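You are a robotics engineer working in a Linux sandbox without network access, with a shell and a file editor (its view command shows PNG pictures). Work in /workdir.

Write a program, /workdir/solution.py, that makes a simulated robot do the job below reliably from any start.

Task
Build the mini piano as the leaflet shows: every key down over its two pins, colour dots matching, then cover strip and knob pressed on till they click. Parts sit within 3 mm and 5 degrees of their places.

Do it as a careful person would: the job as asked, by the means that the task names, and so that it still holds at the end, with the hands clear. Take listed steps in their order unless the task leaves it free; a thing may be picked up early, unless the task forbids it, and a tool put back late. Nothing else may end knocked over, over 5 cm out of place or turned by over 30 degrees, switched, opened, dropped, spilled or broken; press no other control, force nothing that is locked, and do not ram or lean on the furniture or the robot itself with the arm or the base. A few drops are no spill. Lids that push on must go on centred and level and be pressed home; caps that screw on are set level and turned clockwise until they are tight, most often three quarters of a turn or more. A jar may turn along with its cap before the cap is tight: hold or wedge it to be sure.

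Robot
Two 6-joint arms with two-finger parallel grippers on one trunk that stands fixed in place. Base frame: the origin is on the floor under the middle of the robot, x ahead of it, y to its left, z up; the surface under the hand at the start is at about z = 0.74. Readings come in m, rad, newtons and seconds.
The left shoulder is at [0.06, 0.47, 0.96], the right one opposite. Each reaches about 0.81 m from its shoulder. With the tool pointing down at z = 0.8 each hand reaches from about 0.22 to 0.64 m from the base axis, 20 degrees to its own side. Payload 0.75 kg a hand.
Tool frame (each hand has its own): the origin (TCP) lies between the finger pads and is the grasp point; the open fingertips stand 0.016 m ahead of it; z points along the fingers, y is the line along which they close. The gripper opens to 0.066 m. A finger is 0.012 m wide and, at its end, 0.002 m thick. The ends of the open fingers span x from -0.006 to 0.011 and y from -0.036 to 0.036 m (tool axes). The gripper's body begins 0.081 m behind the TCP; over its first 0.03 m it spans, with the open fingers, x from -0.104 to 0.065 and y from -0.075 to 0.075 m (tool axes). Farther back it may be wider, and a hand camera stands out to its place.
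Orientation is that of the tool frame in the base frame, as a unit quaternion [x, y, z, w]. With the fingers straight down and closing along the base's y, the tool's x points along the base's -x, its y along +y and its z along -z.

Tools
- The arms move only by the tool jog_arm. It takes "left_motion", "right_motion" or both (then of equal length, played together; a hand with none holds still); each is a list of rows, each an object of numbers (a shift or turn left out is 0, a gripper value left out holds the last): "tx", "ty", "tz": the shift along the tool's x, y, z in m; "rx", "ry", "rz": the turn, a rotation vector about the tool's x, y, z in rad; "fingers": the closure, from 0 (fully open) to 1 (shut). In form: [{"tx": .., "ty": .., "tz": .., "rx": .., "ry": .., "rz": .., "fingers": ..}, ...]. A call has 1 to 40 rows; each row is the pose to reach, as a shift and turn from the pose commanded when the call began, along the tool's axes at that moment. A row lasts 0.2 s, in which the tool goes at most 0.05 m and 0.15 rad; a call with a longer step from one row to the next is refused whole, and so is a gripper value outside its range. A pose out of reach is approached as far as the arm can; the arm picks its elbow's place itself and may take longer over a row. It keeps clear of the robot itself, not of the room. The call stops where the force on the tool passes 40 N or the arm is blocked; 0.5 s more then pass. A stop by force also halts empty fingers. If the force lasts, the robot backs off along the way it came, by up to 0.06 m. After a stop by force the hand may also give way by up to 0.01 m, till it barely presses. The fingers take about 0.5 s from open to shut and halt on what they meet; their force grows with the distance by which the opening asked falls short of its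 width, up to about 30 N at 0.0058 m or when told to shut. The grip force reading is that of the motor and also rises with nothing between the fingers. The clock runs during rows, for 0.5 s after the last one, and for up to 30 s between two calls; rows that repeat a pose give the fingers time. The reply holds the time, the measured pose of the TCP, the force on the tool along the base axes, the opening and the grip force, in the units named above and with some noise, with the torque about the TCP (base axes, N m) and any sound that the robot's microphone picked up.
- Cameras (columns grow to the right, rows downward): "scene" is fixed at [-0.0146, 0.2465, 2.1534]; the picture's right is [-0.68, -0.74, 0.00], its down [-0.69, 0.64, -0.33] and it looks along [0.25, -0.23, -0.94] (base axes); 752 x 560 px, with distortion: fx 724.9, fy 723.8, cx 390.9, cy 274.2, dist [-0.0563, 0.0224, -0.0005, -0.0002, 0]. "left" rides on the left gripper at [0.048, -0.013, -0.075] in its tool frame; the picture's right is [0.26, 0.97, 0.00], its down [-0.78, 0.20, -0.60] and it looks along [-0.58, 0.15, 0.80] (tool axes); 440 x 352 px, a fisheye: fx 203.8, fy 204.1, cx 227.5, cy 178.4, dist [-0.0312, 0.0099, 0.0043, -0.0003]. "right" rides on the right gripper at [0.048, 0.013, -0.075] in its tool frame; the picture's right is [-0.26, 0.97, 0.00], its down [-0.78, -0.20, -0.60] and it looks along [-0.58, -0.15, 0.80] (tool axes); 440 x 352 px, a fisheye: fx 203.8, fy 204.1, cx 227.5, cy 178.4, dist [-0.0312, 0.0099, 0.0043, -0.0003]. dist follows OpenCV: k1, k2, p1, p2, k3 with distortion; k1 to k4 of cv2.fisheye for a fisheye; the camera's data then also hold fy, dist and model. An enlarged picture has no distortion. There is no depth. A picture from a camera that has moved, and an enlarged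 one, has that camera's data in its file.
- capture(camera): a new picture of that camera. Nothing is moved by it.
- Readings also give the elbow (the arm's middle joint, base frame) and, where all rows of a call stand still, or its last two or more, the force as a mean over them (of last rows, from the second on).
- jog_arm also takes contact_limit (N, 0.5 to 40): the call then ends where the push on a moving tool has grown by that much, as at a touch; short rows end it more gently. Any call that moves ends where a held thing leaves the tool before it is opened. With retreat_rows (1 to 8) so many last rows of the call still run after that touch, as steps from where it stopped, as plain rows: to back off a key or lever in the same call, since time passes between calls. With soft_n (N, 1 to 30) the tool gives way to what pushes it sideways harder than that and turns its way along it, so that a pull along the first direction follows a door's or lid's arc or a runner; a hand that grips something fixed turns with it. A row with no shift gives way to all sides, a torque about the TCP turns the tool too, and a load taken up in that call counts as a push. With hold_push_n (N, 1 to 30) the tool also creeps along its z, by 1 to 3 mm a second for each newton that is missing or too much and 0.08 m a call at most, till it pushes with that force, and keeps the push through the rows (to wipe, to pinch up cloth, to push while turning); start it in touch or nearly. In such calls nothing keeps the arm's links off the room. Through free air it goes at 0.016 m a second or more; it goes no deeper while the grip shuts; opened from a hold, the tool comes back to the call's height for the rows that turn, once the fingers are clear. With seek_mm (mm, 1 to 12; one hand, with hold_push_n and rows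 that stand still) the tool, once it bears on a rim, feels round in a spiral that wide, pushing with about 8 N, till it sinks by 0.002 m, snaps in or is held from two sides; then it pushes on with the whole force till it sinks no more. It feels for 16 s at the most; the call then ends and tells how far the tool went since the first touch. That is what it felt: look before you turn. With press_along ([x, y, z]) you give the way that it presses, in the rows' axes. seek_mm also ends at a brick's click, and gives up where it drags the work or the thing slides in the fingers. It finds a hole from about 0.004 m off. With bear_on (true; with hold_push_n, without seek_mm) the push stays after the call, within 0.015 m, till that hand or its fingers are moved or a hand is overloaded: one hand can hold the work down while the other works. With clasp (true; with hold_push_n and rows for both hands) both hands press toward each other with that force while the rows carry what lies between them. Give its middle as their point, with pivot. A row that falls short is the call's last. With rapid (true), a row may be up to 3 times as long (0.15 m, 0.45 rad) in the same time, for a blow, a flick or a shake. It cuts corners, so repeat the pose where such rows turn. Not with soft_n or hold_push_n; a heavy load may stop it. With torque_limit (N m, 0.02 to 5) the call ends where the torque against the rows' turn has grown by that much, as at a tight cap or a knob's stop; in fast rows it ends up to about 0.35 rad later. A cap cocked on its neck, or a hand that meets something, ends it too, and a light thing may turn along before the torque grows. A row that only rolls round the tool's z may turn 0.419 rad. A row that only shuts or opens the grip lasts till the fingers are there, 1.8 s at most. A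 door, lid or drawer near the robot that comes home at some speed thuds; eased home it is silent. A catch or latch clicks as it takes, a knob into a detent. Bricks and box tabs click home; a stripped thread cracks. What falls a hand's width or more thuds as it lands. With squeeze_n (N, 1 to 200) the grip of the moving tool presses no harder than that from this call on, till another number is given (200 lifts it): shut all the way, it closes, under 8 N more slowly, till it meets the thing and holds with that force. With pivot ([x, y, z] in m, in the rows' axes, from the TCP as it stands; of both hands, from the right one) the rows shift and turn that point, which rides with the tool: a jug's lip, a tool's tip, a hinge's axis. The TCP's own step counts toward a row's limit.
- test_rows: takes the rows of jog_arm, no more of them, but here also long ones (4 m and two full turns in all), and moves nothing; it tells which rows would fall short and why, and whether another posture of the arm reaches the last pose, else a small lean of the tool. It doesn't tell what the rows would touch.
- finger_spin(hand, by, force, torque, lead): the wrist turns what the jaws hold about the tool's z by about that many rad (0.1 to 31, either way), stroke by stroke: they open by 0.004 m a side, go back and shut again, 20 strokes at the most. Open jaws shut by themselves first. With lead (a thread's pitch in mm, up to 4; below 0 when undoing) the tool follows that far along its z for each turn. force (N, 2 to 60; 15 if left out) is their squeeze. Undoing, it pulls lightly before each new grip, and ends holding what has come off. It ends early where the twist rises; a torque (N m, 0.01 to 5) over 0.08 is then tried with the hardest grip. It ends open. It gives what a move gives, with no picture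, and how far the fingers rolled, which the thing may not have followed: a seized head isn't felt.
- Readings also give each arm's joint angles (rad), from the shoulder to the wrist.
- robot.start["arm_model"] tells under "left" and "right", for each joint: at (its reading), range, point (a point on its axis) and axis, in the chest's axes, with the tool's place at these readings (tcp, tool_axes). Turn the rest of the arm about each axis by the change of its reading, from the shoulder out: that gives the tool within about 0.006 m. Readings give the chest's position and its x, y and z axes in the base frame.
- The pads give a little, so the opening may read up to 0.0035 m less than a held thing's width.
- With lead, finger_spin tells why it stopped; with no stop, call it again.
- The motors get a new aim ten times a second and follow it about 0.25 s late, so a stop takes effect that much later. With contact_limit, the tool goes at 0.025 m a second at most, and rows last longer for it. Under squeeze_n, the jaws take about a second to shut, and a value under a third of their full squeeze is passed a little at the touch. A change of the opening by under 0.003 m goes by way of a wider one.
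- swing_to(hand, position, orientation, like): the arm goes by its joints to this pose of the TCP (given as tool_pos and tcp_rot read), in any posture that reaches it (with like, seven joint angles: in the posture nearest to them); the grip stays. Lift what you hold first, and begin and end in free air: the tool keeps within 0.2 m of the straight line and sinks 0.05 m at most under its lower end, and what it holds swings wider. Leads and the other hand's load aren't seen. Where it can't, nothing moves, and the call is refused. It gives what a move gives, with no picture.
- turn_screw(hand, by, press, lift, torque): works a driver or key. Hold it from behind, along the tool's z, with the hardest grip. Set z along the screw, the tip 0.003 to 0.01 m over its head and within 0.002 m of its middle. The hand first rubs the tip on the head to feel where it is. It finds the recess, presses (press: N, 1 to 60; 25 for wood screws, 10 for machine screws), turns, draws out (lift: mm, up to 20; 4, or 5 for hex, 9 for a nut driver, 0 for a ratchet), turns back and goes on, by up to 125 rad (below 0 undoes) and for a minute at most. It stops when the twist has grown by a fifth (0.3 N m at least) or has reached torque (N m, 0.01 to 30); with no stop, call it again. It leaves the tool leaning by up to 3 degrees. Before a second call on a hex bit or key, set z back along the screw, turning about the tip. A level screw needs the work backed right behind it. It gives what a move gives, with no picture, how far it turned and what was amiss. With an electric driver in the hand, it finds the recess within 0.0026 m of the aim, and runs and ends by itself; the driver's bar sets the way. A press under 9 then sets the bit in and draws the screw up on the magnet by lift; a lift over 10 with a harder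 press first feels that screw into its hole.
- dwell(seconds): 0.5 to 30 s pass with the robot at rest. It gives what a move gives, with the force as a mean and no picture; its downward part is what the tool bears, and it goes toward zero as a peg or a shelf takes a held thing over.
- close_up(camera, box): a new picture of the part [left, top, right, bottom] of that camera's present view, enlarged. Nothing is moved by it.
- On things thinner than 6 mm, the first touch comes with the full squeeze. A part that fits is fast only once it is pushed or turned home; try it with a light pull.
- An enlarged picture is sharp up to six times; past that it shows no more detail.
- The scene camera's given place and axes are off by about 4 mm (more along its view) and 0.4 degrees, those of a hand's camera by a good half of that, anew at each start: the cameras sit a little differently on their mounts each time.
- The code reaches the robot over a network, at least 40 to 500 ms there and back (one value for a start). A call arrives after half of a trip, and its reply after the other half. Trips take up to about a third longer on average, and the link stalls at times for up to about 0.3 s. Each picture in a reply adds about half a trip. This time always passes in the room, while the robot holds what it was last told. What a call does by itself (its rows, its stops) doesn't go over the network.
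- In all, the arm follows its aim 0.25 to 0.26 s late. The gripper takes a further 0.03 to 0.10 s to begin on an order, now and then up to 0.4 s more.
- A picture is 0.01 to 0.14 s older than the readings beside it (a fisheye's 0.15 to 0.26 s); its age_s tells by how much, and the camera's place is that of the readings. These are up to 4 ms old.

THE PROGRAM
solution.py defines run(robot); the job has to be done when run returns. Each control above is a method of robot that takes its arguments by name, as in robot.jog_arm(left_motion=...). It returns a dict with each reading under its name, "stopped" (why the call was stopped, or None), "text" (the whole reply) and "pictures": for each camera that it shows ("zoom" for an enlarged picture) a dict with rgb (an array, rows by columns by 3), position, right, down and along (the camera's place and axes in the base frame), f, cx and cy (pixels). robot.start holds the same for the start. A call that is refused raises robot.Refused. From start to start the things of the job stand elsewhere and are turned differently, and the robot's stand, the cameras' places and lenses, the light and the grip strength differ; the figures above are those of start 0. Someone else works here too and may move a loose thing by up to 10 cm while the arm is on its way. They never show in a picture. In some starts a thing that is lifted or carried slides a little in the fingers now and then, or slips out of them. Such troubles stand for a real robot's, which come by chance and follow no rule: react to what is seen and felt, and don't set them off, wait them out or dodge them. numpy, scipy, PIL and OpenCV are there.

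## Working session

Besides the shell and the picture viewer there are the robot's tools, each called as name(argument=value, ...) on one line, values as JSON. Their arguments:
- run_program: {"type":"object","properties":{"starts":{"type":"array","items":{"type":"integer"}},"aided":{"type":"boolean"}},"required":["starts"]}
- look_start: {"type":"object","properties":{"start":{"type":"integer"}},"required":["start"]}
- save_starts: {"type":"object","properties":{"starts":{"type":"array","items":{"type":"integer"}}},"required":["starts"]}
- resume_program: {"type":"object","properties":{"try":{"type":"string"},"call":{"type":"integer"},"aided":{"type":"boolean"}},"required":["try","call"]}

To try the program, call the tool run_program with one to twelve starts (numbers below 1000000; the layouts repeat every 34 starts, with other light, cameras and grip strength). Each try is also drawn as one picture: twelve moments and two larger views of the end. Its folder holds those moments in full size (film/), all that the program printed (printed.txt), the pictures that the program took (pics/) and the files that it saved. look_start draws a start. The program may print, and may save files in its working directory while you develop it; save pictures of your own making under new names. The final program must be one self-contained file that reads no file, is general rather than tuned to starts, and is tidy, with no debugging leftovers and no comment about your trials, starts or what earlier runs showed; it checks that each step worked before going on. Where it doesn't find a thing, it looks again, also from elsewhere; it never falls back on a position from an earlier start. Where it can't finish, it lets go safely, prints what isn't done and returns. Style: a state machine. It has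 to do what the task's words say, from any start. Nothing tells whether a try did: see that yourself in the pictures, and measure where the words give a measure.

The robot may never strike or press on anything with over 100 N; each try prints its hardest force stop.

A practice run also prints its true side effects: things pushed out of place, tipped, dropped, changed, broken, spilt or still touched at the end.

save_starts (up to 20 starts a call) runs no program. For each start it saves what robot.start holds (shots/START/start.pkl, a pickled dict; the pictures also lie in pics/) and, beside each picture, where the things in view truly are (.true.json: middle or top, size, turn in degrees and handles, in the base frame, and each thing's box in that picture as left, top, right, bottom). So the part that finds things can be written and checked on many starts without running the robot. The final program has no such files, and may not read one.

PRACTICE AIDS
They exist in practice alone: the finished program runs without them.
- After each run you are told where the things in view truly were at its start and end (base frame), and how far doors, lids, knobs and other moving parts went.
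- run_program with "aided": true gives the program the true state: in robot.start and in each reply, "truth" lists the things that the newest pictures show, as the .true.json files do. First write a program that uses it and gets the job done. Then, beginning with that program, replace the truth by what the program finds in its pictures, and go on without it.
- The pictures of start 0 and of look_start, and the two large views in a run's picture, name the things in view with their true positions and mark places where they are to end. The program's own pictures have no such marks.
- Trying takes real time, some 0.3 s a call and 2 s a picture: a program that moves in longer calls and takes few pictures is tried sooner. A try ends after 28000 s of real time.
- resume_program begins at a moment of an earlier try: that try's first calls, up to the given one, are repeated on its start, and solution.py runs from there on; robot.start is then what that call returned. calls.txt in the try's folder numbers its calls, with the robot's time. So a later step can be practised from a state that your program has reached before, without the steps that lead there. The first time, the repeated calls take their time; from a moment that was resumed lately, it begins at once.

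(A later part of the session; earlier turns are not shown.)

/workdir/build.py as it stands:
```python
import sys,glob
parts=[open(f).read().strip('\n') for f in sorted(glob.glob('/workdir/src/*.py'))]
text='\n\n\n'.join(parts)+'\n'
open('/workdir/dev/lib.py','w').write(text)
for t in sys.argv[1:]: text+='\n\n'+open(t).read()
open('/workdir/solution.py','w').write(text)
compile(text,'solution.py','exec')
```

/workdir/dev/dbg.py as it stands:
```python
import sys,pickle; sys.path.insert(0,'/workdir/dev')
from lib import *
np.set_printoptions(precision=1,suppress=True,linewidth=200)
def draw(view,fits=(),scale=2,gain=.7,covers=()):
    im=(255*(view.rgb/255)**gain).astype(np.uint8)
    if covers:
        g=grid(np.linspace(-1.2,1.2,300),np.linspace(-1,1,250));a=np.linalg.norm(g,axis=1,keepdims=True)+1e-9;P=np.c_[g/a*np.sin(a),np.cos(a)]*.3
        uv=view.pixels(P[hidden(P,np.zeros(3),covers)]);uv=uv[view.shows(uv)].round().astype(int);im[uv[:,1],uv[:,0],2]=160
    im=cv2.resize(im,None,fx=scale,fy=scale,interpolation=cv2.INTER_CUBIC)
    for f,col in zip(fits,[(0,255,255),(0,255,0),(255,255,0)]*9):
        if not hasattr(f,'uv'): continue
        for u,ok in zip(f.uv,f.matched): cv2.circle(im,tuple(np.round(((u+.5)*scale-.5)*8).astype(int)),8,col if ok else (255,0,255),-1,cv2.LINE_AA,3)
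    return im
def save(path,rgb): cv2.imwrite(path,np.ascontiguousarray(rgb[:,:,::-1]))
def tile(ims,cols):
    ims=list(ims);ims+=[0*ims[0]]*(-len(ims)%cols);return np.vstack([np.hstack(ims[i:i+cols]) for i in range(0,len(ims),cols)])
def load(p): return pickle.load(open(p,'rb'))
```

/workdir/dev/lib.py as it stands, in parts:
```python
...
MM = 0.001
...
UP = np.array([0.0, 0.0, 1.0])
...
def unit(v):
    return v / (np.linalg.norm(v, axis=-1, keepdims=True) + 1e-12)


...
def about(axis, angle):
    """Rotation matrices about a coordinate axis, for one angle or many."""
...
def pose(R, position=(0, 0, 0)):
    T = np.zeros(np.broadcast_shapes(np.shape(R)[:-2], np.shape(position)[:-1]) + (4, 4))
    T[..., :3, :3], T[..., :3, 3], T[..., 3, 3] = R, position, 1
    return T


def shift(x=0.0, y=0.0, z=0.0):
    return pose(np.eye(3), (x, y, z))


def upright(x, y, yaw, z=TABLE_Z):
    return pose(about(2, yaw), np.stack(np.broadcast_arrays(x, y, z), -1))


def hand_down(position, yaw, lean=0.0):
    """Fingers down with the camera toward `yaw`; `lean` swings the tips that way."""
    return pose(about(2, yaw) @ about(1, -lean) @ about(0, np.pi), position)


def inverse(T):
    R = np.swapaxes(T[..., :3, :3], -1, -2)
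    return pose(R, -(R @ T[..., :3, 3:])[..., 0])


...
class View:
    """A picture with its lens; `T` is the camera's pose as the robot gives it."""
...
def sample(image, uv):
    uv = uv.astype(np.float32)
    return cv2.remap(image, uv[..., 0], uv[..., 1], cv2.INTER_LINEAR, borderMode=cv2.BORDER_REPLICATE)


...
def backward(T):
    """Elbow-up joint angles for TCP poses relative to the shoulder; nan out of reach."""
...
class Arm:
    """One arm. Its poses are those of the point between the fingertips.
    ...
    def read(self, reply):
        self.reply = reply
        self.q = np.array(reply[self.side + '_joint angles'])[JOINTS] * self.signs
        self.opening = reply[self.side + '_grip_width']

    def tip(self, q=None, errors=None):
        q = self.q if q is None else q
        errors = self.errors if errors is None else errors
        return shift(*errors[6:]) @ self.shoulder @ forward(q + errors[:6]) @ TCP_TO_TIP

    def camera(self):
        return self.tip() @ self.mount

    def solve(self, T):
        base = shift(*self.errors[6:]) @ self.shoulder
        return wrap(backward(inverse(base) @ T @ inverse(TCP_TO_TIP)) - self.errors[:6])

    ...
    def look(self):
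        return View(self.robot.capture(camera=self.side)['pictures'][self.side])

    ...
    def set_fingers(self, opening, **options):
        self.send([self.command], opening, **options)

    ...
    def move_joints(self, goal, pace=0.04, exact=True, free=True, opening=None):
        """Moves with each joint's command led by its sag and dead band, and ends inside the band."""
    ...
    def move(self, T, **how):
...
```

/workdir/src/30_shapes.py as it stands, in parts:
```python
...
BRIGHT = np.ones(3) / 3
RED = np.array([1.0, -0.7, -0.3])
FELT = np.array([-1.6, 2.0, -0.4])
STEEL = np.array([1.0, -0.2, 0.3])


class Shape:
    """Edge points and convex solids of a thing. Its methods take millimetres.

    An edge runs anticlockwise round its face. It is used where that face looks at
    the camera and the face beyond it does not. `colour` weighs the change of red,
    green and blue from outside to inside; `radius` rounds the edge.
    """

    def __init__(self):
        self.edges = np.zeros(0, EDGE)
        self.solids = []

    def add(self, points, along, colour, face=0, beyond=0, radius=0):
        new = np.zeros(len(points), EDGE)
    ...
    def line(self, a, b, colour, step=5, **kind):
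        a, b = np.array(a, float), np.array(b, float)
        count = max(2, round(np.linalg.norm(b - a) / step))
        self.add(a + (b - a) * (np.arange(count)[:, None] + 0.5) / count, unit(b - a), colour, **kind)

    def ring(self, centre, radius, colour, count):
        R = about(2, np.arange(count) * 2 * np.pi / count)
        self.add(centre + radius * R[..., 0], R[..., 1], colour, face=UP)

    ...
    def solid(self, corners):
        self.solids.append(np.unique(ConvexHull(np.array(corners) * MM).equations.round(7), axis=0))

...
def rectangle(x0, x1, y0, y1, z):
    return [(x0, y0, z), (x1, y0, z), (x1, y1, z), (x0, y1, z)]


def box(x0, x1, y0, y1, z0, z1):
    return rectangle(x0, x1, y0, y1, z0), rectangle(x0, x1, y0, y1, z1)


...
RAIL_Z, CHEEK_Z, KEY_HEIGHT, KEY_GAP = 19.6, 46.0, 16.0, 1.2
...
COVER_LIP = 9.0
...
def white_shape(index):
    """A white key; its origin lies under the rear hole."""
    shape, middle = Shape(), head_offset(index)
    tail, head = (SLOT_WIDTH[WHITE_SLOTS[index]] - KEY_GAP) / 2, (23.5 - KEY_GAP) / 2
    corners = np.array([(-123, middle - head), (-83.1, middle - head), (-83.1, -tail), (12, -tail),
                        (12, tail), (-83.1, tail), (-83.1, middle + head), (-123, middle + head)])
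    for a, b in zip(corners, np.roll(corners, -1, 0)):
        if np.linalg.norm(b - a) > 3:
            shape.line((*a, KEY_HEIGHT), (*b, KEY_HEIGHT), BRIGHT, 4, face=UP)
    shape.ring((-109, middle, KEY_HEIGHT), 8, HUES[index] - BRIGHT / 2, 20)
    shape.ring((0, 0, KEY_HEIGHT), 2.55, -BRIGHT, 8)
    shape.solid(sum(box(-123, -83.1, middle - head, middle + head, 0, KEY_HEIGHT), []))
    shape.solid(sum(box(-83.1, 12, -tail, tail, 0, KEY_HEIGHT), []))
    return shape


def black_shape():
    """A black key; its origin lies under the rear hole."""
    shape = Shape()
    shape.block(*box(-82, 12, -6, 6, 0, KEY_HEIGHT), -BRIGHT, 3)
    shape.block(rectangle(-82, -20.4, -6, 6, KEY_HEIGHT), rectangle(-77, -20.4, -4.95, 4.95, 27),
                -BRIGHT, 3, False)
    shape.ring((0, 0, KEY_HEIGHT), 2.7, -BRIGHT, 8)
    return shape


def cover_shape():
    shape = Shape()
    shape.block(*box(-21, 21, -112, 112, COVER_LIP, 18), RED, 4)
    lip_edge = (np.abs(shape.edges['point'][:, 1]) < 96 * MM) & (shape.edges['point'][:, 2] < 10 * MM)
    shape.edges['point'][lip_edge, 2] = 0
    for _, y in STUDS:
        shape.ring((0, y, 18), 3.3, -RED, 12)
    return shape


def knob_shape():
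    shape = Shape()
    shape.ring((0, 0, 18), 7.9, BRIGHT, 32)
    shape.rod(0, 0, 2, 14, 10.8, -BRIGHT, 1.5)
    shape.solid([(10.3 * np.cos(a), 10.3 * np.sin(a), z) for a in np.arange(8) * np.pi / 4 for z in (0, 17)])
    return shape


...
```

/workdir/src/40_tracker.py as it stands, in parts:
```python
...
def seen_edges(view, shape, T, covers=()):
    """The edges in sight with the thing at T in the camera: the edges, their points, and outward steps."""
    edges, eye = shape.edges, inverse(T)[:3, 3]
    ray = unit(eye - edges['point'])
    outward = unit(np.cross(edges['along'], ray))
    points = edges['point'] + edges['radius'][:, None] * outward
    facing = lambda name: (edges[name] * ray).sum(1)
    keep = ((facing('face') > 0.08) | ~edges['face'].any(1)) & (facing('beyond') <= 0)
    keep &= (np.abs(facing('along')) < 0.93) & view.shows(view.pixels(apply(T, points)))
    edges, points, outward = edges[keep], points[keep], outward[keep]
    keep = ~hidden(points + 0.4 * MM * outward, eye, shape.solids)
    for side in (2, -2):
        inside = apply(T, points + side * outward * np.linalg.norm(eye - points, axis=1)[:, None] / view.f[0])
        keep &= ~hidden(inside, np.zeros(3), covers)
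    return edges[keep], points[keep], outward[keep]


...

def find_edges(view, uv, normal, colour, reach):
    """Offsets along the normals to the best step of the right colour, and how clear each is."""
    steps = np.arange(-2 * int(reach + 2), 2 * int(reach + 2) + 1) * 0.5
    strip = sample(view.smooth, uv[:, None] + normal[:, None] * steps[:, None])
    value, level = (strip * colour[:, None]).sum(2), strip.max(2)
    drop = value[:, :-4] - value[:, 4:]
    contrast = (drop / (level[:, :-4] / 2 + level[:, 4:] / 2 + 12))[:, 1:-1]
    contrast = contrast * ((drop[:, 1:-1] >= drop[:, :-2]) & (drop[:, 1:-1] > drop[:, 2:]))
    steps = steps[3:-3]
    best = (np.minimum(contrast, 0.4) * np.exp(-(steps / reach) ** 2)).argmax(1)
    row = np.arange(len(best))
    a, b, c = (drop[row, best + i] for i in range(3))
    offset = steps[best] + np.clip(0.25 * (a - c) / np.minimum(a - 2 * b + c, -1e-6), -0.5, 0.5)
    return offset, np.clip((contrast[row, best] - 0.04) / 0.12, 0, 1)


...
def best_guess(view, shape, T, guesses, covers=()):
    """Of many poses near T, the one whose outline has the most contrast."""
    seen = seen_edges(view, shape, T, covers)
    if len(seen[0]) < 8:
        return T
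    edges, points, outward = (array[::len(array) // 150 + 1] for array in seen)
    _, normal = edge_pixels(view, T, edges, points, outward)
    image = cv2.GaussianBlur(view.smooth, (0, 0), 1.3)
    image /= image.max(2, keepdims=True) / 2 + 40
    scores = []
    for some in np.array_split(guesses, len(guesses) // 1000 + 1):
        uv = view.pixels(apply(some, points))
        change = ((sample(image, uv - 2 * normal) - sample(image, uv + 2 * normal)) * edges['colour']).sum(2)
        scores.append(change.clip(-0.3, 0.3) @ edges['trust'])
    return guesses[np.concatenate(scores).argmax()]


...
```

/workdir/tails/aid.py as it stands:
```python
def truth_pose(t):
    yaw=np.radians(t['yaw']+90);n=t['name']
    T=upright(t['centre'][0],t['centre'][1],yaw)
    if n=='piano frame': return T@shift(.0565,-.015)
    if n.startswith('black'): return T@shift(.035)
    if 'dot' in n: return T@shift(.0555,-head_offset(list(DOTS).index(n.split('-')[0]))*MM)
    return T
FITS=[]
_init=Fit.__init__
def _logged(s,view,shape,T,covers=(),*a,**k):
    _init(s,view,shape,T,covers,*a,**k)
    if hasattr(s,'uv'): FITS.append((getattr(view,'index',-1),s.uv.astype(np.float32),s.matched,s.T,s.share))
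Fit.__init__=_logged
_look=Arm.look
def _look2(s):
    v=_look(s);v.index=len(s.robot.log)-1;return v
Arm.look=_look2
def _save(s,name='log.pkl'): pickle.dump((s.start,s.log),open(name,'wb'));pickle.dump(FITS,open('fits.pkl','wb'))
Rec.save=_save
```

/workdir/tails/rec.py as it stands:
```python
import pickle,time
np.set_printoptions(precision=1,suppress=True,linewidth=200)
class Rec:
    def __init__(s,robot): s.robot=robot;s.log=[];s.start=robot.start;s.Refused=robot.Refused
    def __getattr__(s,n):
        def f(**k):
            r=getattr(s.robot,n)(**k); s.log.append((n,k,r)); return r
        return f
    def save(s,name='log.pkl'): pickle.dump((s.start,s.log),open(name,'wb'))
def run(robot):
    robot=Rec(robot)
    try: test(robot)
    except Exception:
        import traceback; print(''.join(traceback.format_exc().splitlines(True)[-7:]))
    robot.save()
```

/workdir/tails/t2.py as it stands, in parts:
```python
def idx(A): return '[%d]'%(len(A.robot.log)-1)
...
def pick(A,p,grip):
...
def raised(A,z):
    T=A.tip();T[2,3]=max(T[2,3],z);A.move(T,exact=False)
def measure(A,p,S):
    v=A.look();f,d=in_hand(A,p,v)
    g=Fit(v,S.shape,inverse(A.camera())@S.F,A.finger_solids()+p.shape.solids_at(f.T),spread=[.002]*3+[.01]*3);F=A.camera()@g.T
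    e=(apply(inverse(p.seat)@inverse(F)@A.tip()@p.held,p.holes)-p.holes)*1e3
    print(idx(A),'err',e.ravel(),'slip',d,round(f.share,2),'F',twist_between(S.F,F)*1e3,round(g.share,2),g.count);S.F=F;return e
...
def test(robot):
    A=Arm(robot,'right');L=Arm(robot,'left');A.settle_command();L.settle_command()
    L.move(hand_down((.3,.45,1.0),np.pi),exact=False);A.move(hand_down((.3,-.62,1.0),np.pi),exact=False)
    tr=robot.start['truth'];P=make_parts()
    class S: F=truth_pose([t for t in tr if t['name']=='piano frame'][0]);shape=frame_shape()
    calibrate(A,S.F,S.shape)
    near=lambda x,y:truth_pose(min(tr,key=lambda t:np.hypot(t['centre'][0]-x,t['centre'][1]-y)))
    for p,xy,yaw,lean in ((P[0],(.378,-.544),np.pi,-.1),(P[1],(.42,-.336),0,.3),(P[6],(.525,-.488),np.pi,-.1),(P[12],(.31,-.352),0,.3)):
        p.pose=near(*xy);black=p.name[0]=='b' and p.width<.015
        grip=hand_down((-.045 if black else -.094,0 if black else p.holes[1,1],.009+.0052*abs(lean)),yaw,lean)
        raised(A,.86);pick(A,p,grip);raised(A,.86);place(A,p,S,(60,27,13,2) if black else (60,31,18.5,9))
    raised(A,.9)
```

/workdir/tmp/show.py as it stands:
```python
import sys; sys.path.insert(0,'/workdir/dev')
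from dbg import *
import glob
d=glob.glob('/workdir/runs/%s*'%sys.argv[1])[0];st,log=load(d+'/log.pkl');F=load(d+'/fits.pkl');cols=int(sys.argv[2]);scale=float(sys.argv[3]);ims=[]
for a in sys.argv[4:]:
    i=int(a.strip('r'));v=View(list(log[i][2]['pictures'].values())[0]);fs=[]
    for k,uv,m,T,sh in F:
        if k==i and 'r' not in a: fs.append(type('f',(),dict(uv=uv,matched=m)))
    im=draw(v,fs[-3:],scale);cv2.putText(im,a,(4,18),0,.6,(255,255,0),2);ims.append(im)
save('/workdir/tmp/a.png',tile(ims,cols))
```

run_program(starts=[4], aided=true)

```text
start 4: the program ran to its end; ended at 245 s after 127 calls; force stops 0; side effects: none; picture: runs/013_start4/film.png
truly, at the start (base frame, m): red-dot piano key middle [0.378, 0.11, 0.748], turned -91.0 degrees; orange-dot piano key middle [0.525, -0.488, 0.748], turned -89.0 degrees; yellow-dot piano key middle [0.601, 0.184, 0.748], turned 97.0 degrees; green-dot piano key middle [0.367, 0.181, 0.748], turned -75.0 degrees; teal-dot piano key middle [0.559, -0.331, 0.748], turned -99.0 degrees; blue-dot piano key middle [0.43, 0.041, 0.748], turned -100.0 degrees; purple-dot piano key middle [0.604, 0.115, 0.748], turned -109.0 degrees; pink-dot piano key middle [0.31, -0.352, 0.748], turned 170.0 degrees; black piano key middle [0.386, 0.265, 0.753], turned -87.0 degrees; black piano key middle [0.622, -0.103, 0.753], turned -172.0 degrees; black piano key middle [0.6, 0.289, 0.753], turned -81.0 degrees; black piano key middle [0.378, -0.544, 0.753], turned -104.0 degrees; black piano key middle [0.42, -0.336, 0.753], turned -8.0 degrees; cover strip middle [0.318, -0.122, 0.749], turned -95.0 degrees; volume knob middle [0.663, -0.242, 0.749], turned -80.0 degrees; piano frame middle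 [0.463, -0.132, 0.768], turned -90.0 degrees
truly, at the end (base frame, m): red-dot piano key middle [0.378, 0.11, 0.748], turned -91.0 degrees; orange-dot piano key middle [0.463, -0.089, 0.768], turned -90.0 degrees; yellow-dot piano key middle [0.601, 0.184, 0.748], turned 97.0 degrees; green-dot piano key middle [0.367, 0.181, 0.748], turned -75.0 degrees; teal-dot piano key middle [0.559, -0.331, 0.748], turned -99.0 degrees; blue-dot piano key middle [0.43, 0.041, 0.748], turned -100.0 degrees; purple-dot piano key middle [0.604, 0.115, 0.748], turned -109.0 degrees; pink-dot piano key middle [0.463, -0.229, 0.768], turned -90.0 degrees; black piano key middle [0.386, 0.265, 0.753], turned -87.0 degrees; black piano key middle [0.622, -0.103, 0.753], turned -172.0 degrees; black piano key middle [0.6, 0.289, 0.753], turned -81.0 degrees; black piano key middle [0.483, -0.075, 0.773], turned -90.0 degrees; black piano key middle [0.484, -0.103, 0.773], turned -90.0 degrees; cover strip middle [0.318, -0.122, 0.749], turned -95.0 degrees; volume knob middle [0.663, -0.242, 0.749], turned -80.0 degrees; piano frame middle [0.462, -0.132, 0.768], turned -90.0 degrees
truly, parts that move: brown mailer right front ear turns from 90 (shut) to 0 (open) degrees: -0 at the start, -0 to -0 on the way, -0 at the end
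] err [ 0.5 -0.3  6.7  0.5  0.1  4.4] slip [  0.7  -0.5   3.8  -2.2 -34.9  -3.4] 0.44 F [-0.8 -0.  -0.3 -2.4 -0.5 -0.3] 0.68 106
[67] SEATED black key [-0.4  0.3 10.2 14.2 11.7 -2.2] 0.41 0.77
[71] locate [ 2.2  0.9  1.6 -0.2 -1.2  3.1] 1.0
[73] locate [ 0.  -0.3  0.8 -0.1 -2.9  0.5] 0.97
[75] locate [-1.5 -0.  -1.6 -0.9  3.5 -0.5] 0.97
  at grip [ 0.2  0.1 -1.1 -0.9  2.6  0.6]
  opening 0.0216 19.4 None
[78] held [-0.6 -0.4 -0.1 -1.1  6.  -6.7] 0.9 0.0216
[81] err [-3.7 -0.2 58.5 -3.7  0.2 59. ] slip [-0.1  0.1  0.1  3.7  0.4  0.5] 0.94 F [ 3.8 -0.2  1.2  2.7 -4.7  1.8] 0.84 207
[83] err [-0.3 -0.3 28.8 -0.3 -0.4 29. ] slip [ 0.  -0.  -0.  -0.5  0.2 -0. ] 0.95 F [-0.4  0.7 -0.2  0.3 -0.2  0.1] 0.77 185
[85] err [ 0.8 -0.  19.2  0.8 -0.1 19. ] slip [-0.   0.   0.   1.1 -0.2  0. ] 0.98 F [-0.  -0.1  0.9  0.8 -1.5 -1.1] 0.78 184
[87] err [ 0.1 -0.2 19.3  0.1 -0.3 19.2] slip [ 0.  -0.  -0.1 -2.4  0.1  0.1] 0.98 F [ 0.1 -0.6 -0.5 -0.6  1.7  0.2] 0.76 183
[89] err [-0.6 -0.5  9.3 -0.6 -1.1  9. ] slip [ 0.2  0.2  0.4 -2.1 -6.1  2.5] 1.0 F [ 0.4  1.1  0.8  0.8 -3.2  2.2] 0.76 180
[93] SEATED orange key [-0.5 -0.   0.2 -5.1  3.3  3. ] 0.98 0.73
[97] locate [-1.5  0.3 -0.9  0.5 -0.3 -6.5] 1.0
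[99] locate [ 0.7 -0.4  0.5  0.3 -2.2  1.2] 1.0
[101] locate [-0.6  0.2  0.5  0.2 -0.3 -1.3] 1.0
  at grip [-1.5 -1.7 -1.7  5.6 -5.8  4.8]
  opening 0.0219 18.9 None
[104] held [  0.2   0.1   0.2   2.2  -1.5 -18.5] 0.88 0.0219
[107] err [ 4.3 -1.  61.3  4.3 -1.3 61.4] slip [ 0.   0.1 -0.  -0.5  3.5  1.5] 0.9 F [-5.  -1.5 -2.8 -5.7  6.7 -3.8] 0.65 246
[109] err [-1.9 -2.6 29.6 -1.9 -1.9 29.4] slip [ 0.1 -0.   0.2  2.4 -2.5 -0.7] 0.96 F [0.5 0.2 0.  2.5 2.2 4. ] 0.62 213
[111] err [-0.6 -0.7 30.1 -0.6 -0.9 30.5] slip [-0.1  0.1 -0.1  1.  -0.4  0.1] 0.97 F [ 0.5  0.5  0.7 -0.2 -0.6  1. ] 0.6 205
[113] err [ 0.9  0.2 32.3  0.9  0.4 31.8] slip [ 0.1 -0.   0.7  2.5 -3.7 -0.1] 0.96 F [-0.5 -0.1 -0.6 -0.3 -1.1  1.3] 0.62 210
[115] err [-0.  -0.8 18.1 -0.  -0.7 17.8] slip [-0.1  0.  -0.3  0.7  1.  -0. ] 0.99 F [ 0.6  0.6  1.6  0.4 -0.  -1.9] 0.55 168
[117] err [-0.6 -0.6 17.9 -0.6 -0.8 18.3] slip [-0.   0.  -0.   1.7 -0.   0. ] 0.99 F [-0.6 -1.5 -1.6 -3.1  1.5 -2.3] 0.58 177
[119] err [ 0.5  0.5 19.5  0.5  0.5 19.3] slip [ 0.  -0.   0.  -0.2  0.5  0.2] 0.97 F [ 0.3  0.4  0.4  0.9 -0.6  1.2] 0.56 172
[121] err [ 0.6 -0.3 17.   0.6 -0.4 16.2] slip [-0.1  0.1 -0.3 -0.3  1.8  0.3] 1.0 F [ 0.3  0.4  0.6  0.8 -0.9  1.1] 0.56 164
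[125] SEATED pink key [-0.3 -0.2  0.3 10.4 -6.5 -7.5] 1.0 0.67
```

```bash
cd /workdir
head -52 runs/013_start4/printed.txt
```

```text
fingers [-0.2  2.  -0.1  1.3  0.2 -2.1] 0.7934782608695652
[5] frame [  2.3  -3.8  -2.2 -23.6  12.8  59.3] 0.95
[7] frame [-2.8 -1.4 -0.5 -1.3  1.6 -1.5] 0.97
[10] frame [-2.2  1.7 -0.3 -0.  -2.8  2.4] 0.97
[12] frame [-0.8  3.   0.1  1.6  2.6  2.9] 0.85
errors [ -1.9  -7.2   4.6  10.2 -22.6  55.3  -3.2   0.3  -0.4]
[16] locate [ 2.   0.3 -0.9  0.6 -1.  53.7] 0.52
[18] locate [ -0.6   0.4   0.7   0.2  -2.3 -10.6] 0.55
[20] locate [ 0.3  0.   0.8 -0.1 -1.1 -3.7] 0.69
  at grip [-3.2  0.3 -0.6  0.2 -3.5 -2.4]
  opening 0.0116 20.5 None
[23] held [-0.3  0.5 -0.2  3.2 16.4  7.8] 0.96 0.0116
[26] err [-1.8 -1.6 57.8 -1.8 -1.4 57.9] slip [ 2.7  0.   0.2 -3.9 -5.2  2.6] 0.86 F [ 2.5  0.3  0.7 -0.1 -1.3  1.2] 1.0 201
[28] err [-2.5 -0.  20.9 -2.5 -0.3 21.7] slip [-0.   0.2 -0.1  1.1  6.3  0.9] 0.67 F [-0.1 -0.2  0.9 -1.3  0.5 -0.9] 1.0 173
[30] err [ 0.5  0.5 25.5  0.5  0.2 25.7] slip [ 0.   0.  -0.1 -2.8  2.4  1.5] 0.85 F [ 0.3  0.  -0.7  0.3 -0.7  1.5] 1.0 166
[32] err [ 1.9 -0.5 15.9  1.9 -0.2 15.7] slip [-0.2  0.   0.2  5.3  6.1 -6.4] 0.74 F [-0.3  0.7  1.1  2.9 -1.4 -0.9] 1.0 141
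[34] err [ 1.6 -0.3 16.4  1.6 -0.4 17. ] slip [-0.2  0.1  0.1  3.4  8.5 -1.5] 0.67 F [ 0.4 -1.  -1.5 -0.4 -2.9  0.1] 1.0 142
[36] err [ 1.9 -0.  14.8  1.9 -0.  14.9] slip [-0.2  0.1  0.1  4.3  8.2 -3. ] 0.67 F [-0.8  0.4  0.7 -0.8  2.3 -0.5] 1.0 133
[38] err [ 2.3 -0.1  7.6  2.3  0.3  7.6] slip [-0.1  0.   0.2  4.1  7.7 -2.7] 0.67 F [-0.2 -0.1 -0.1 -0.7  0.3  2.6] 0.99 123
[42] SEATED black key [ -0.1  -0.2   3.2 -26.1 -17.2  -1.5] 0.3 0.98
[46] locate [-1.1  0.3 -0.6  1.3  0.5 -3.4] 0.75
[48] locate [-0.2 -0.3  1.3 -0.5  1.7 -2.1] 0.76
[50] locate [ 0.2 -0.4 -0.1 -0.3  2.6 -0.2] 0.85
  at grip [ 0.9  2.1 -1.7 -5.5  2.1 -5.6]
  opening 0.0116 19.5 None
[53] held [ 0.3 -1.   0.3 10.2 -9.5 10.7] 0.58 0.0116
[57] err [ 2.9 -0.  59.4  2.9 -0.1 60.6] slip [-0.7 -0.2 -1.4  0.2 21.4 -4.4] 0.58 F [-3.8 -0.  -1.1 -3.3  3.8 -1.9] 0.71 119
[59] err [-0.7  0.1 25.7 -0.7  0.2 26.3] slip [-0.2 -0.   0.1 -3.9  6.1  2.3] 0.56 F [-0.1 -0.5  0.  -1.2  1.4  1.1] 0.74 126
[61] err [-0.4  0.3 12.8 -0.4 -0.2 12.7] slip [ -0.1   0.1   0.4 -12.2   2.7   6.9] 0.51 F [ 0.5  0.2  0.3  4.9  1.2 -1.3] 0.71 122
[63] err [ 0.5 -0.3  6.7  0.5  0.1  4.4] slip [  0.7  -0.5   3.8  -2.2 -34.9  -3.4] 0.44 F [-0.8 -0.  -0.3 -2.4 -0.5 -0.3] 0.68 106
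[67] SEATED black key [-0.4  0.3 10.2 14.2 11.7 -2.2] 0.41 0.77
[71] locate [ 2.2  0.9  1.6 -0.2 -1.2  3.1] 1.0
[73] locate [ 0.  -0.3  0.8 -0.1 -2.9  0.5] 0.97
[75] locate [-1.5 -0.  -1.6 -0.9  3.5 -0.5] 0.97
  at grip [ 0.2  0.1 -1.1 -0.9  2.6  0.6]
  opening 0.0216 19.4 None
[78] held [-0.6 -0.4 -0.1 -1.1  6.  -6.7] 0.9 0.0216
[81] err [-3.7 -0.2 58.5 -3.7  0.2 59. ] slip [-0.1  0.1  0.1  3.7  0.4  0.5] 0.94 F [ 3.8 -0.2  1.2  2.7 -4.7  1.8] 0.84 207
[83] err [-0.3 -0.3 28.8 -0.3 -0.4 29. ] slip [ 0.  -0.  -0.  -0.5  0.2 -0. ] 0.95 F [-0.4  0.7 -0.2  0.3 -0.2  0.1] 0.77 185
[85] err [ 0.8 -0.  19.2  0.8 -0.1 19. ] slip [-0.   0.   0.   1.1 -0.2  0. ] 0.98 F [-0.  -0.1  0.9  0.8 -1.5 -1.1] 0.78 184
[87] err [ 0.1 -0.2 19.3  0.1 -0.3 19.2] slip [ 0.  -0.  -0.1 -2.4  0.1  0.1] 0.98 F [ 0.1 -0.6 -0.5 -0.6  1.7  0.2] 0.76 183
[89] err [-0.6 -0.5  9.3 -0.6 -1.1  9. ] slip [ 0.2  0.2  0.4 -2.1 -6.1  2.5] 1.0 F [ 0.4  1.1  0.8  0.8 -3.2  2.2] 0.76 180
[93] SEATED orange key [-0.5 -0.   0.2 -5.1  3.3  3. ] 0.98 0.73
[97] locate [-1.5  0.3 -0.9  0.5 -0.3 -6.5] 1.0
[99] locate [ 0.7 -0.4  0.5  0.3 -2.2  1.2] 1.0
[101] locate [-0.6  0.2  0.5  0.2 -0.3 -1.3] 1.0
  at grip [-1.5 -1.7 -1.7  5.6 -5.8  4.8]
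  opening 0.0219 18.9 None
[104] held [  0.2   0.1   0.2   2.2  -1.5 -18.5] 0.88 0.0219
[107] err [ 4.3 -1.  61.3  4.3 -1.3 61.4] slip [ 0.   0.1 -0.  -0.5  3.5  1.5] 0.9 F [-5.  -1.5 -2.8 -5.7  6.7 -3.8] 0.65 246
[109] err [-1.9 -2.6 29.6 -1.9 -1.9 29.4] slip [ 0.1 -0.   0.2  2.4 -2.5 -0.7] 0.96 F [0.5 0.2 0.  2.5 2.2 4. ] 0.62 213
[111] err [-0.6 -0.7 30.1 -0.6 -0.9 30.5] slip [-0.1  0.1 -0.1  1.  -0.4  0.1] 0.97 F [ 0.5  0.5  0.7 -0.2 -0.6  1. ] 0.6 205
```

```bash
cd /workdir; python3 tmp/show.py 013 3 1.25 16 20 23 28 36 42 53 61 67
```

```text
(no output)
```

View /workdir/tmp/a.png

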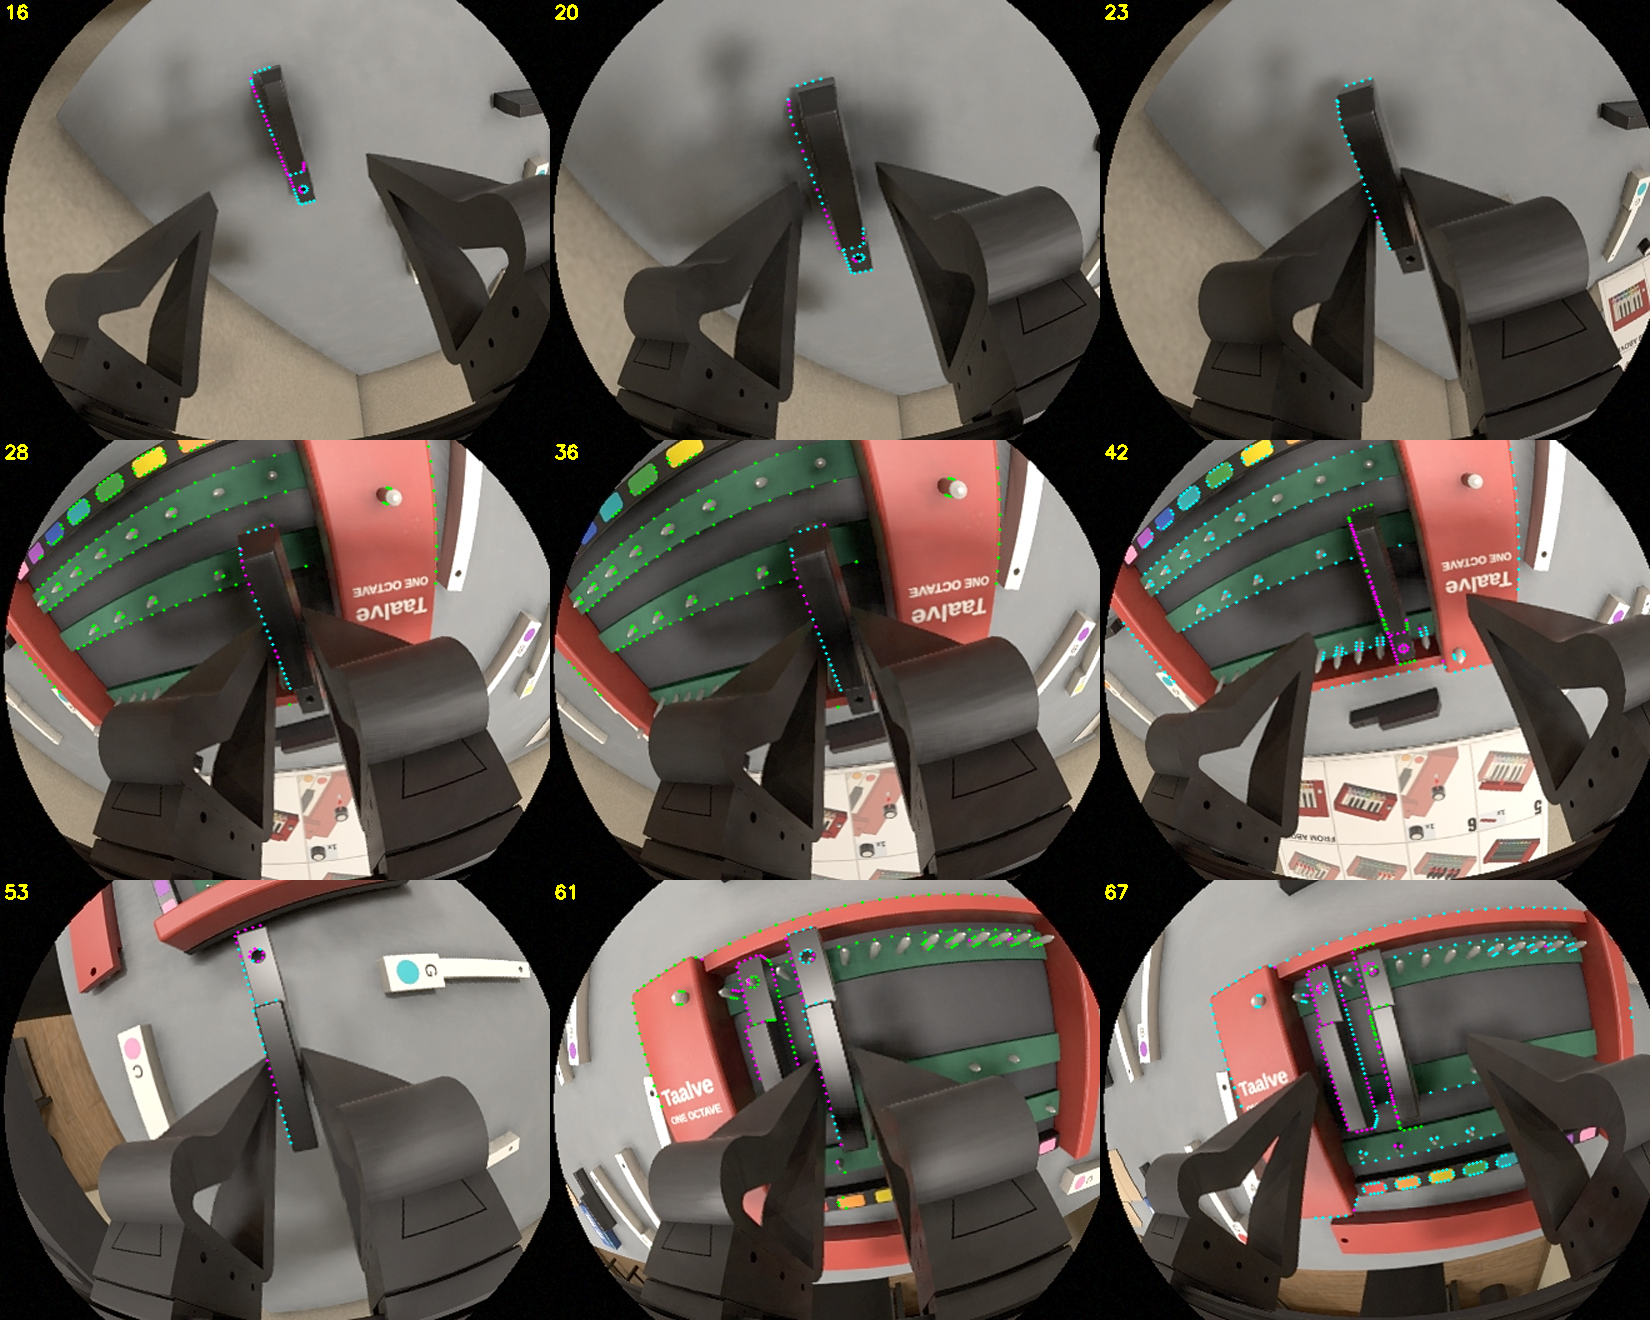

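```bash
cd /workdir; python3 - <<'E'
import sys; sys.path.insert(0,'dev')
from dbg import *
st,log=load('runs/013_start4/log.pkl');ims=[]
for i in (20,28,42,50,61,67):
    v=View(log[i][2]['pictures']['right']);x=175 if i<60 else 150
    y=40 if i<45 else 25
    ims.append(cv2.resize((255*(v.rgb[y:y+195,x:x+(90)]/255)**.6).astype(np.uint8),None,fx=3.2,fy=3.2,interpolation=cv2.INTER_CUBIC))
save('tmp/a.png',np.hstack(ims))
E
```

```text
(no output)
```

View /workdir/tmp/a.png

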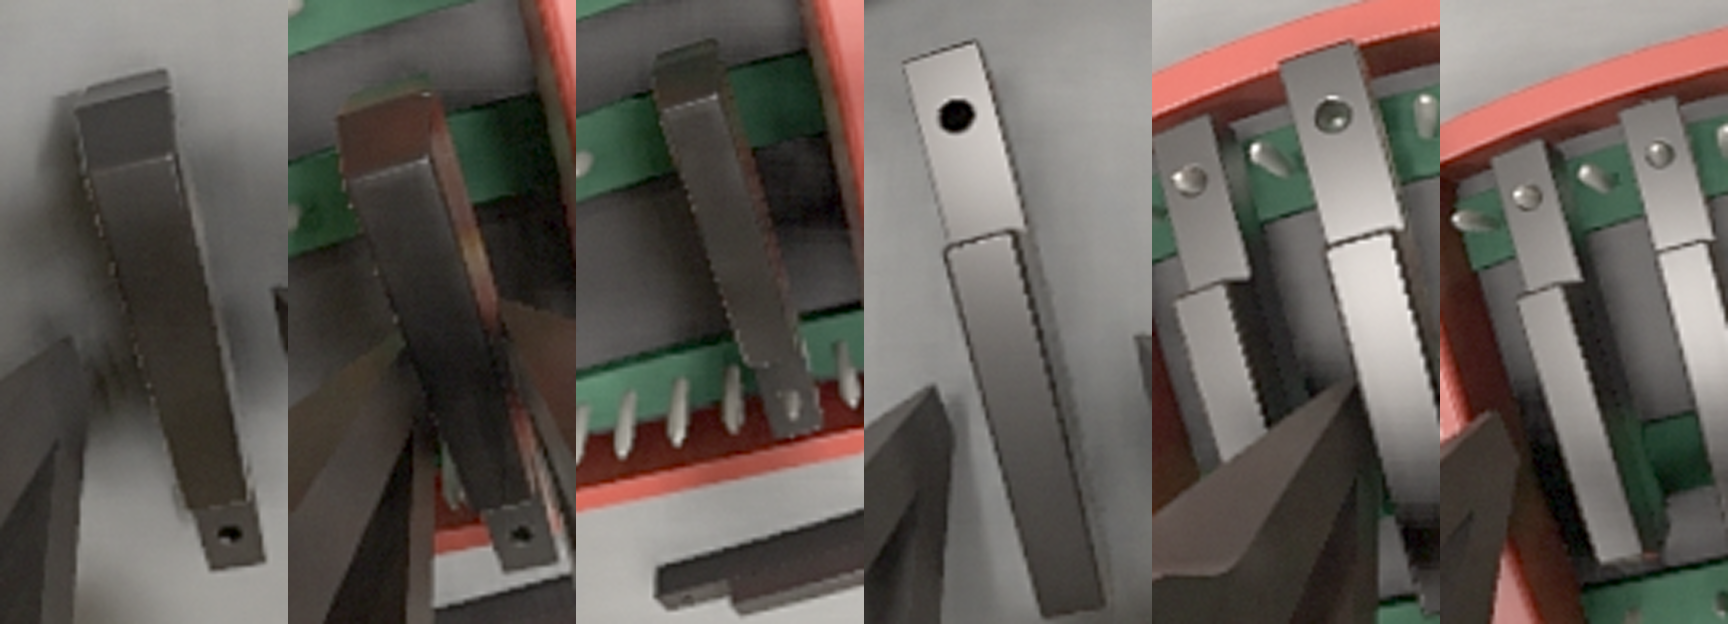

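```bash
cd /workdir; cat > tmp/an17.py <<'E'
import sys; sys.path.insert(0,'dev')
from dbg import *
d=sys.argv[1];st,log=load(d+'/log.pkl');F=load(d+'/fits.pkl')
class R: start=st
A=Arm(R,'right');A.errors=np.array([-1.9,-7.2,4.6,10.2,-22.6,55.3,-3.2,.3,-.4])*1e-3;A.mount=shift(.0002,-.002,.0001)@A.mount
q0=None;F0=None
for i in list(range(81,90,2))+list(range(107,122,2)):
    A.read(log[i-1][2]);v=View(log[i][2]['pictures']['right']);qp=backward(inverse(A.shoulder)@v.T@inverse(A.given_mount))
    T=[f for f in F if f[0]==i][-1][3]
    if i in(81,107): F0=A.camera()@T;q0=A.q
    qt=A.solve(F0@inverse(T)@inverse(A.mount))
    print(i,'moved',((A.q-q0)*1e3).round(),'pic-jog',((qp-A.q)*1e3).round(1),'true-read',(qt-A.q)*1e3);q0=A.q
E
python3 tmp/an17.py runs/013_start4
```

```text
81 moved [0. 0. 0. 0. 0. 0.] pic-jog [-0.2 -0.7  1.7  1.2 -1.4  0.2] true-read [ 0. -0. -0.  0.  0. -0.]
83 moved [ -3.  51.  14.  -5. -66.   0.] pic-jog [-1.2 -0.8  0.8  0.1 -0.2 -0.2] true-read [-1.5 -0.8  0.7  0.1  0.4 -1.5]
85 moved [  0.  15.   6.  -5. -25.   5.] pic-jog [-0.8  1.2 -0.7 -0.   0.  -1.3] true-read [-1.7  1.6 -1.2  1.   1.3 -3.4]
87 moved [0. 0. 0. 0. 4. 0.] pic-jog [ 0.3  0.9 -1.  -0.4 -0.2  0.3] true-read [-0.4  0.9 -1.  -0.3  0.4 -1.2]
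89 moved [  0.  14.   8.   2. -23.  -4.] pic-jog [-1.   1.   0.4  0.4  0.5  0.7] true-read [-1.9  1.3  0.1  1.8  1.6 -1.6]
107 moved [0. 0. 0. 0. 0. 0.] pic-jog [ 1.  -1.3  2.4 -2.  -3.7  2.4] true-read [ 0. -0.  0.  0. -0. -0.]
109 moved [  7.  60.  39. -43. -89.  63.] pic-jog [ 2.6 -1.7  1.8 -3.6  0.3  4.5] true-read [ 4.5 -0.7  2.1 -9.2  1.2 15.3]
111 moved [ -2.   3. -16.  15.  16. -26.] pic-jog [ 1.7 -1.4  2.6 -0.9  0.8  3. ] true-read [ 4.4 -0.6  4.9 -9.6 -1.3 17. ]
113 moved [ 2.  0.  0. -7. -5. 10.] pic-jog [ 1.2 -0.9  0.2 -0.6  1.7  3.5] true-read [ 3.7 -0.7  1.6 -6.5  2.5 14.5]
115 moved [  0.  28.   7. -17. -32.  21.] pic-jog [ 1.7 -0.3  2.7 -1.5  1.1  2.8] true-read [ 2.8  1.   5.9 -9.4 -3.4 15.5]
117 moved [ 0.  2. -3.  5. 12. -7.] pic-jog [ 2.4 -1.9  0.7 -1.   0.5  3.3] true-read [ 2.8 -0.4  3.4 -5.4 -3.6 10.1]
119 moved [ 3.  0. -4. -9.  0. 11.] pic-jog [ 1.3 -0.5  2.3 -1.1 -3.   3.1] true-read [ 3.4 -0.1  4.1 -6.5 -2.9 12.7]
121 moved [ -1.   3.   9. -14. -19.  12.] pic-jog [ 2.3 -0.5  1.2 -0.5  2.   3.6] true-read [ 3.7  0.5  4.9 -7.7 -2.7 15.1]
```

```bash
cd /workdir; python3 - <<'E'
s=open('src/30_shapes.py').read()
s=s.replace("STEEL = np.array([1.0, -0.2, 0.3])\n","STEEL = np.array([1.0, -0.2, 0.3])\nANY = np.zeros(3)\n")
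s=s.replace("""    green and blue from outside to inside; `radius` rounds the edge.""","""    green and blue from outside to inside (ANY takes every change); `radius` rounds the edge.""")
s=s.replace("""    def ring(self,""","""    def top(self, corners, colour, step):
        for a, b in zip(corners, np.roll(corners, -1, 0)):
            if np.linalg.norm(b - a) > 3:
                self.line(a, b, colour, step, face=UP)

    def ring(self,""")
s=s.replace("""    for a, b in zip(corners, np.roll(corners, -1, 0)):
        if np.linalg.norm(b - a) > 3:
            shape.line((*a, KEY_HEIGHT), (*b, KEY_HEIGHT), BRIGHT, 4, face=UP)
    shape.ring((-109""","""    shape.top(np.c_[corners, [KEY_HEIGHT] * 8], BRIGHT, 4)
    shape.ring((-109""")
a=s.index('def black_shape');b=s.index('def knob_shape')
s=s[:a]+'''def black_shape():
    """A black key; its origin lies under the rear hole. Its gloss may be darker or brighter than the ground."""
    shape, cap = Shape(), rectangle(-77, -20.4, -4.95, 4.95, 27)
    shape.top(cap, ANY, 2.5)
    for a, b in (((-20, -6), (12, -6)), ((12, -6), (12, 6)), ((12, 6), (-20, 6))):
        shape.line((*a, KEY_HEIGHT), (*b, KEY_HEIGHT), ANY, 2, face=UP)
    shape.line((-82, 6, KEY_HEIGHT), (-82, -6, KEY_HEIGHT), ANY, 2, face=(-0.91, 0, 0.41))
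    shape.foot(rectangle(-82, 12, -6, 6, 0), -BRIGHT, 4)
    shape.ring((0, 0, KEY_HEIGHT), 2.7, -BRIGHT, 12)
    shape.solid(sum(box(-82, 12, -6, 6, 0, KEY_HEIGHT), []))
    shape.solid(rectangle(-82, -20.4, -6, 6, KEY_HEIGHT) + cap)
    return shape


def cover_shape():
    shape = Shape()
    shape.top(rectangle(-21, 21, -112, 112, 18), ANY, 3.5)
    for side in (1, -1):
        shape.line((21 * side, 90 * side, 0), (21 * side, -90 * side, 0), RED, 8, face=(side, 0, 0))
        shape.ring((0, 104 * side, 18), 3.3, -BRIGHT, 14)
    shape.solid(sum(box(-21, 21, -112, 112, COVER_LIP, 18), []))
    shape.solid(sum(box(-21, 21, -94, 94, 0, COVER_LIP), []))
    return shape


'''+s[b:]
s=s.replace("""    def ring(self,""","""    def foot(self, corners, colour, step):
        for a, b in zip(corners, np.roll(corners, -1, 0)):
            self.line(b, a, colour, step, face=np.cross(unit(b - a), UP))

    def ring(self,""")
open('src/30_shapes.py','w').write(s)
s=open('src/40_tracker.py').read()
s=s.replace("(facing('face') > 0.08)","(facing('face') > 0.25)").replace("(facing('beyond') <= 0)","(facing('beyond') < 0.04)")
s=s.replace("""    value, level = (strip * colour[:, None]).sum(2), strip.max(2)
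    drop = value[:, :-4] - value[:, 4:]
""","""    drop, level = weigh(strip[:, :-4] - strip[:, 4:], colour[:, None]), strip.max(2)
""").replace("""def find_edges(""","""def weigh(change, colour):
    return np.where(colour.any(-1), (change * colour).sum(-1), 0.6 * np.linalg.norm(change, axis=-1))


def find_edges(""").replace("((sample(image, uv - 2 * normal) - sample(image, uv + 2 * normal)) * edges['colour']).sum(2)","weigh(sample(image, uv - 2 * normal) - sample(image, uv + 2 * normal), edges['colour'])")
open('src/40_tracker.py','w').write(s)
s=open('tails/t2.py').read()
a=s.index("    for p,xy,yaw,lean in")
s=s[:a]+'''    def say(w):
        t=A.reply['text'];print('  ',w,A.reply['stopped'],A.reply['right_wrist_force'],[l for l in t.split('\\n') if not l.startswith(('left','right','chest','t:','truth'))])
    for p,name,grip in ((P[13],'cover',hand_down((0,0,.0105),-np.pi/2,0)),(P[14],'volume',hand_down((0,0,.008),np.pi,-.2))):
        p.pose=truth_pose([t for t in tr if t['name'].startswith(name)][0])
        if name=='volume': p.pose=upright(*p.pose[:2,3],.8)
        raised(A,.86);pick(A,p,grip);raised(A,.86)
        if name=='volume': p.seat=p.seat@pose(about(2,.8))
        for h in (40,15,15,15,9,5,2,-1,-4,-8,-12,-18,-25):
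            ok=A.move_joints(A.solve(S.F@shift(z=h*MM)@p.seat@inverse(p.held)),pace=.04 if h>30 else .004,free=h>12);say(h);e=measure(A,p,S)
            if not ok or 'click' in A.reply['text']: break
        A.set_fingers(.066);A.move(shift(z=.04)@A.tip(),pace=.008);say('up');A.look()
    raised(A,.9)
'''
open('tails/t3.py','w').write(s)
E
python3 build.py tails/rec.py tails/aid.py tails/t3.py
```

```text
(no output)
```

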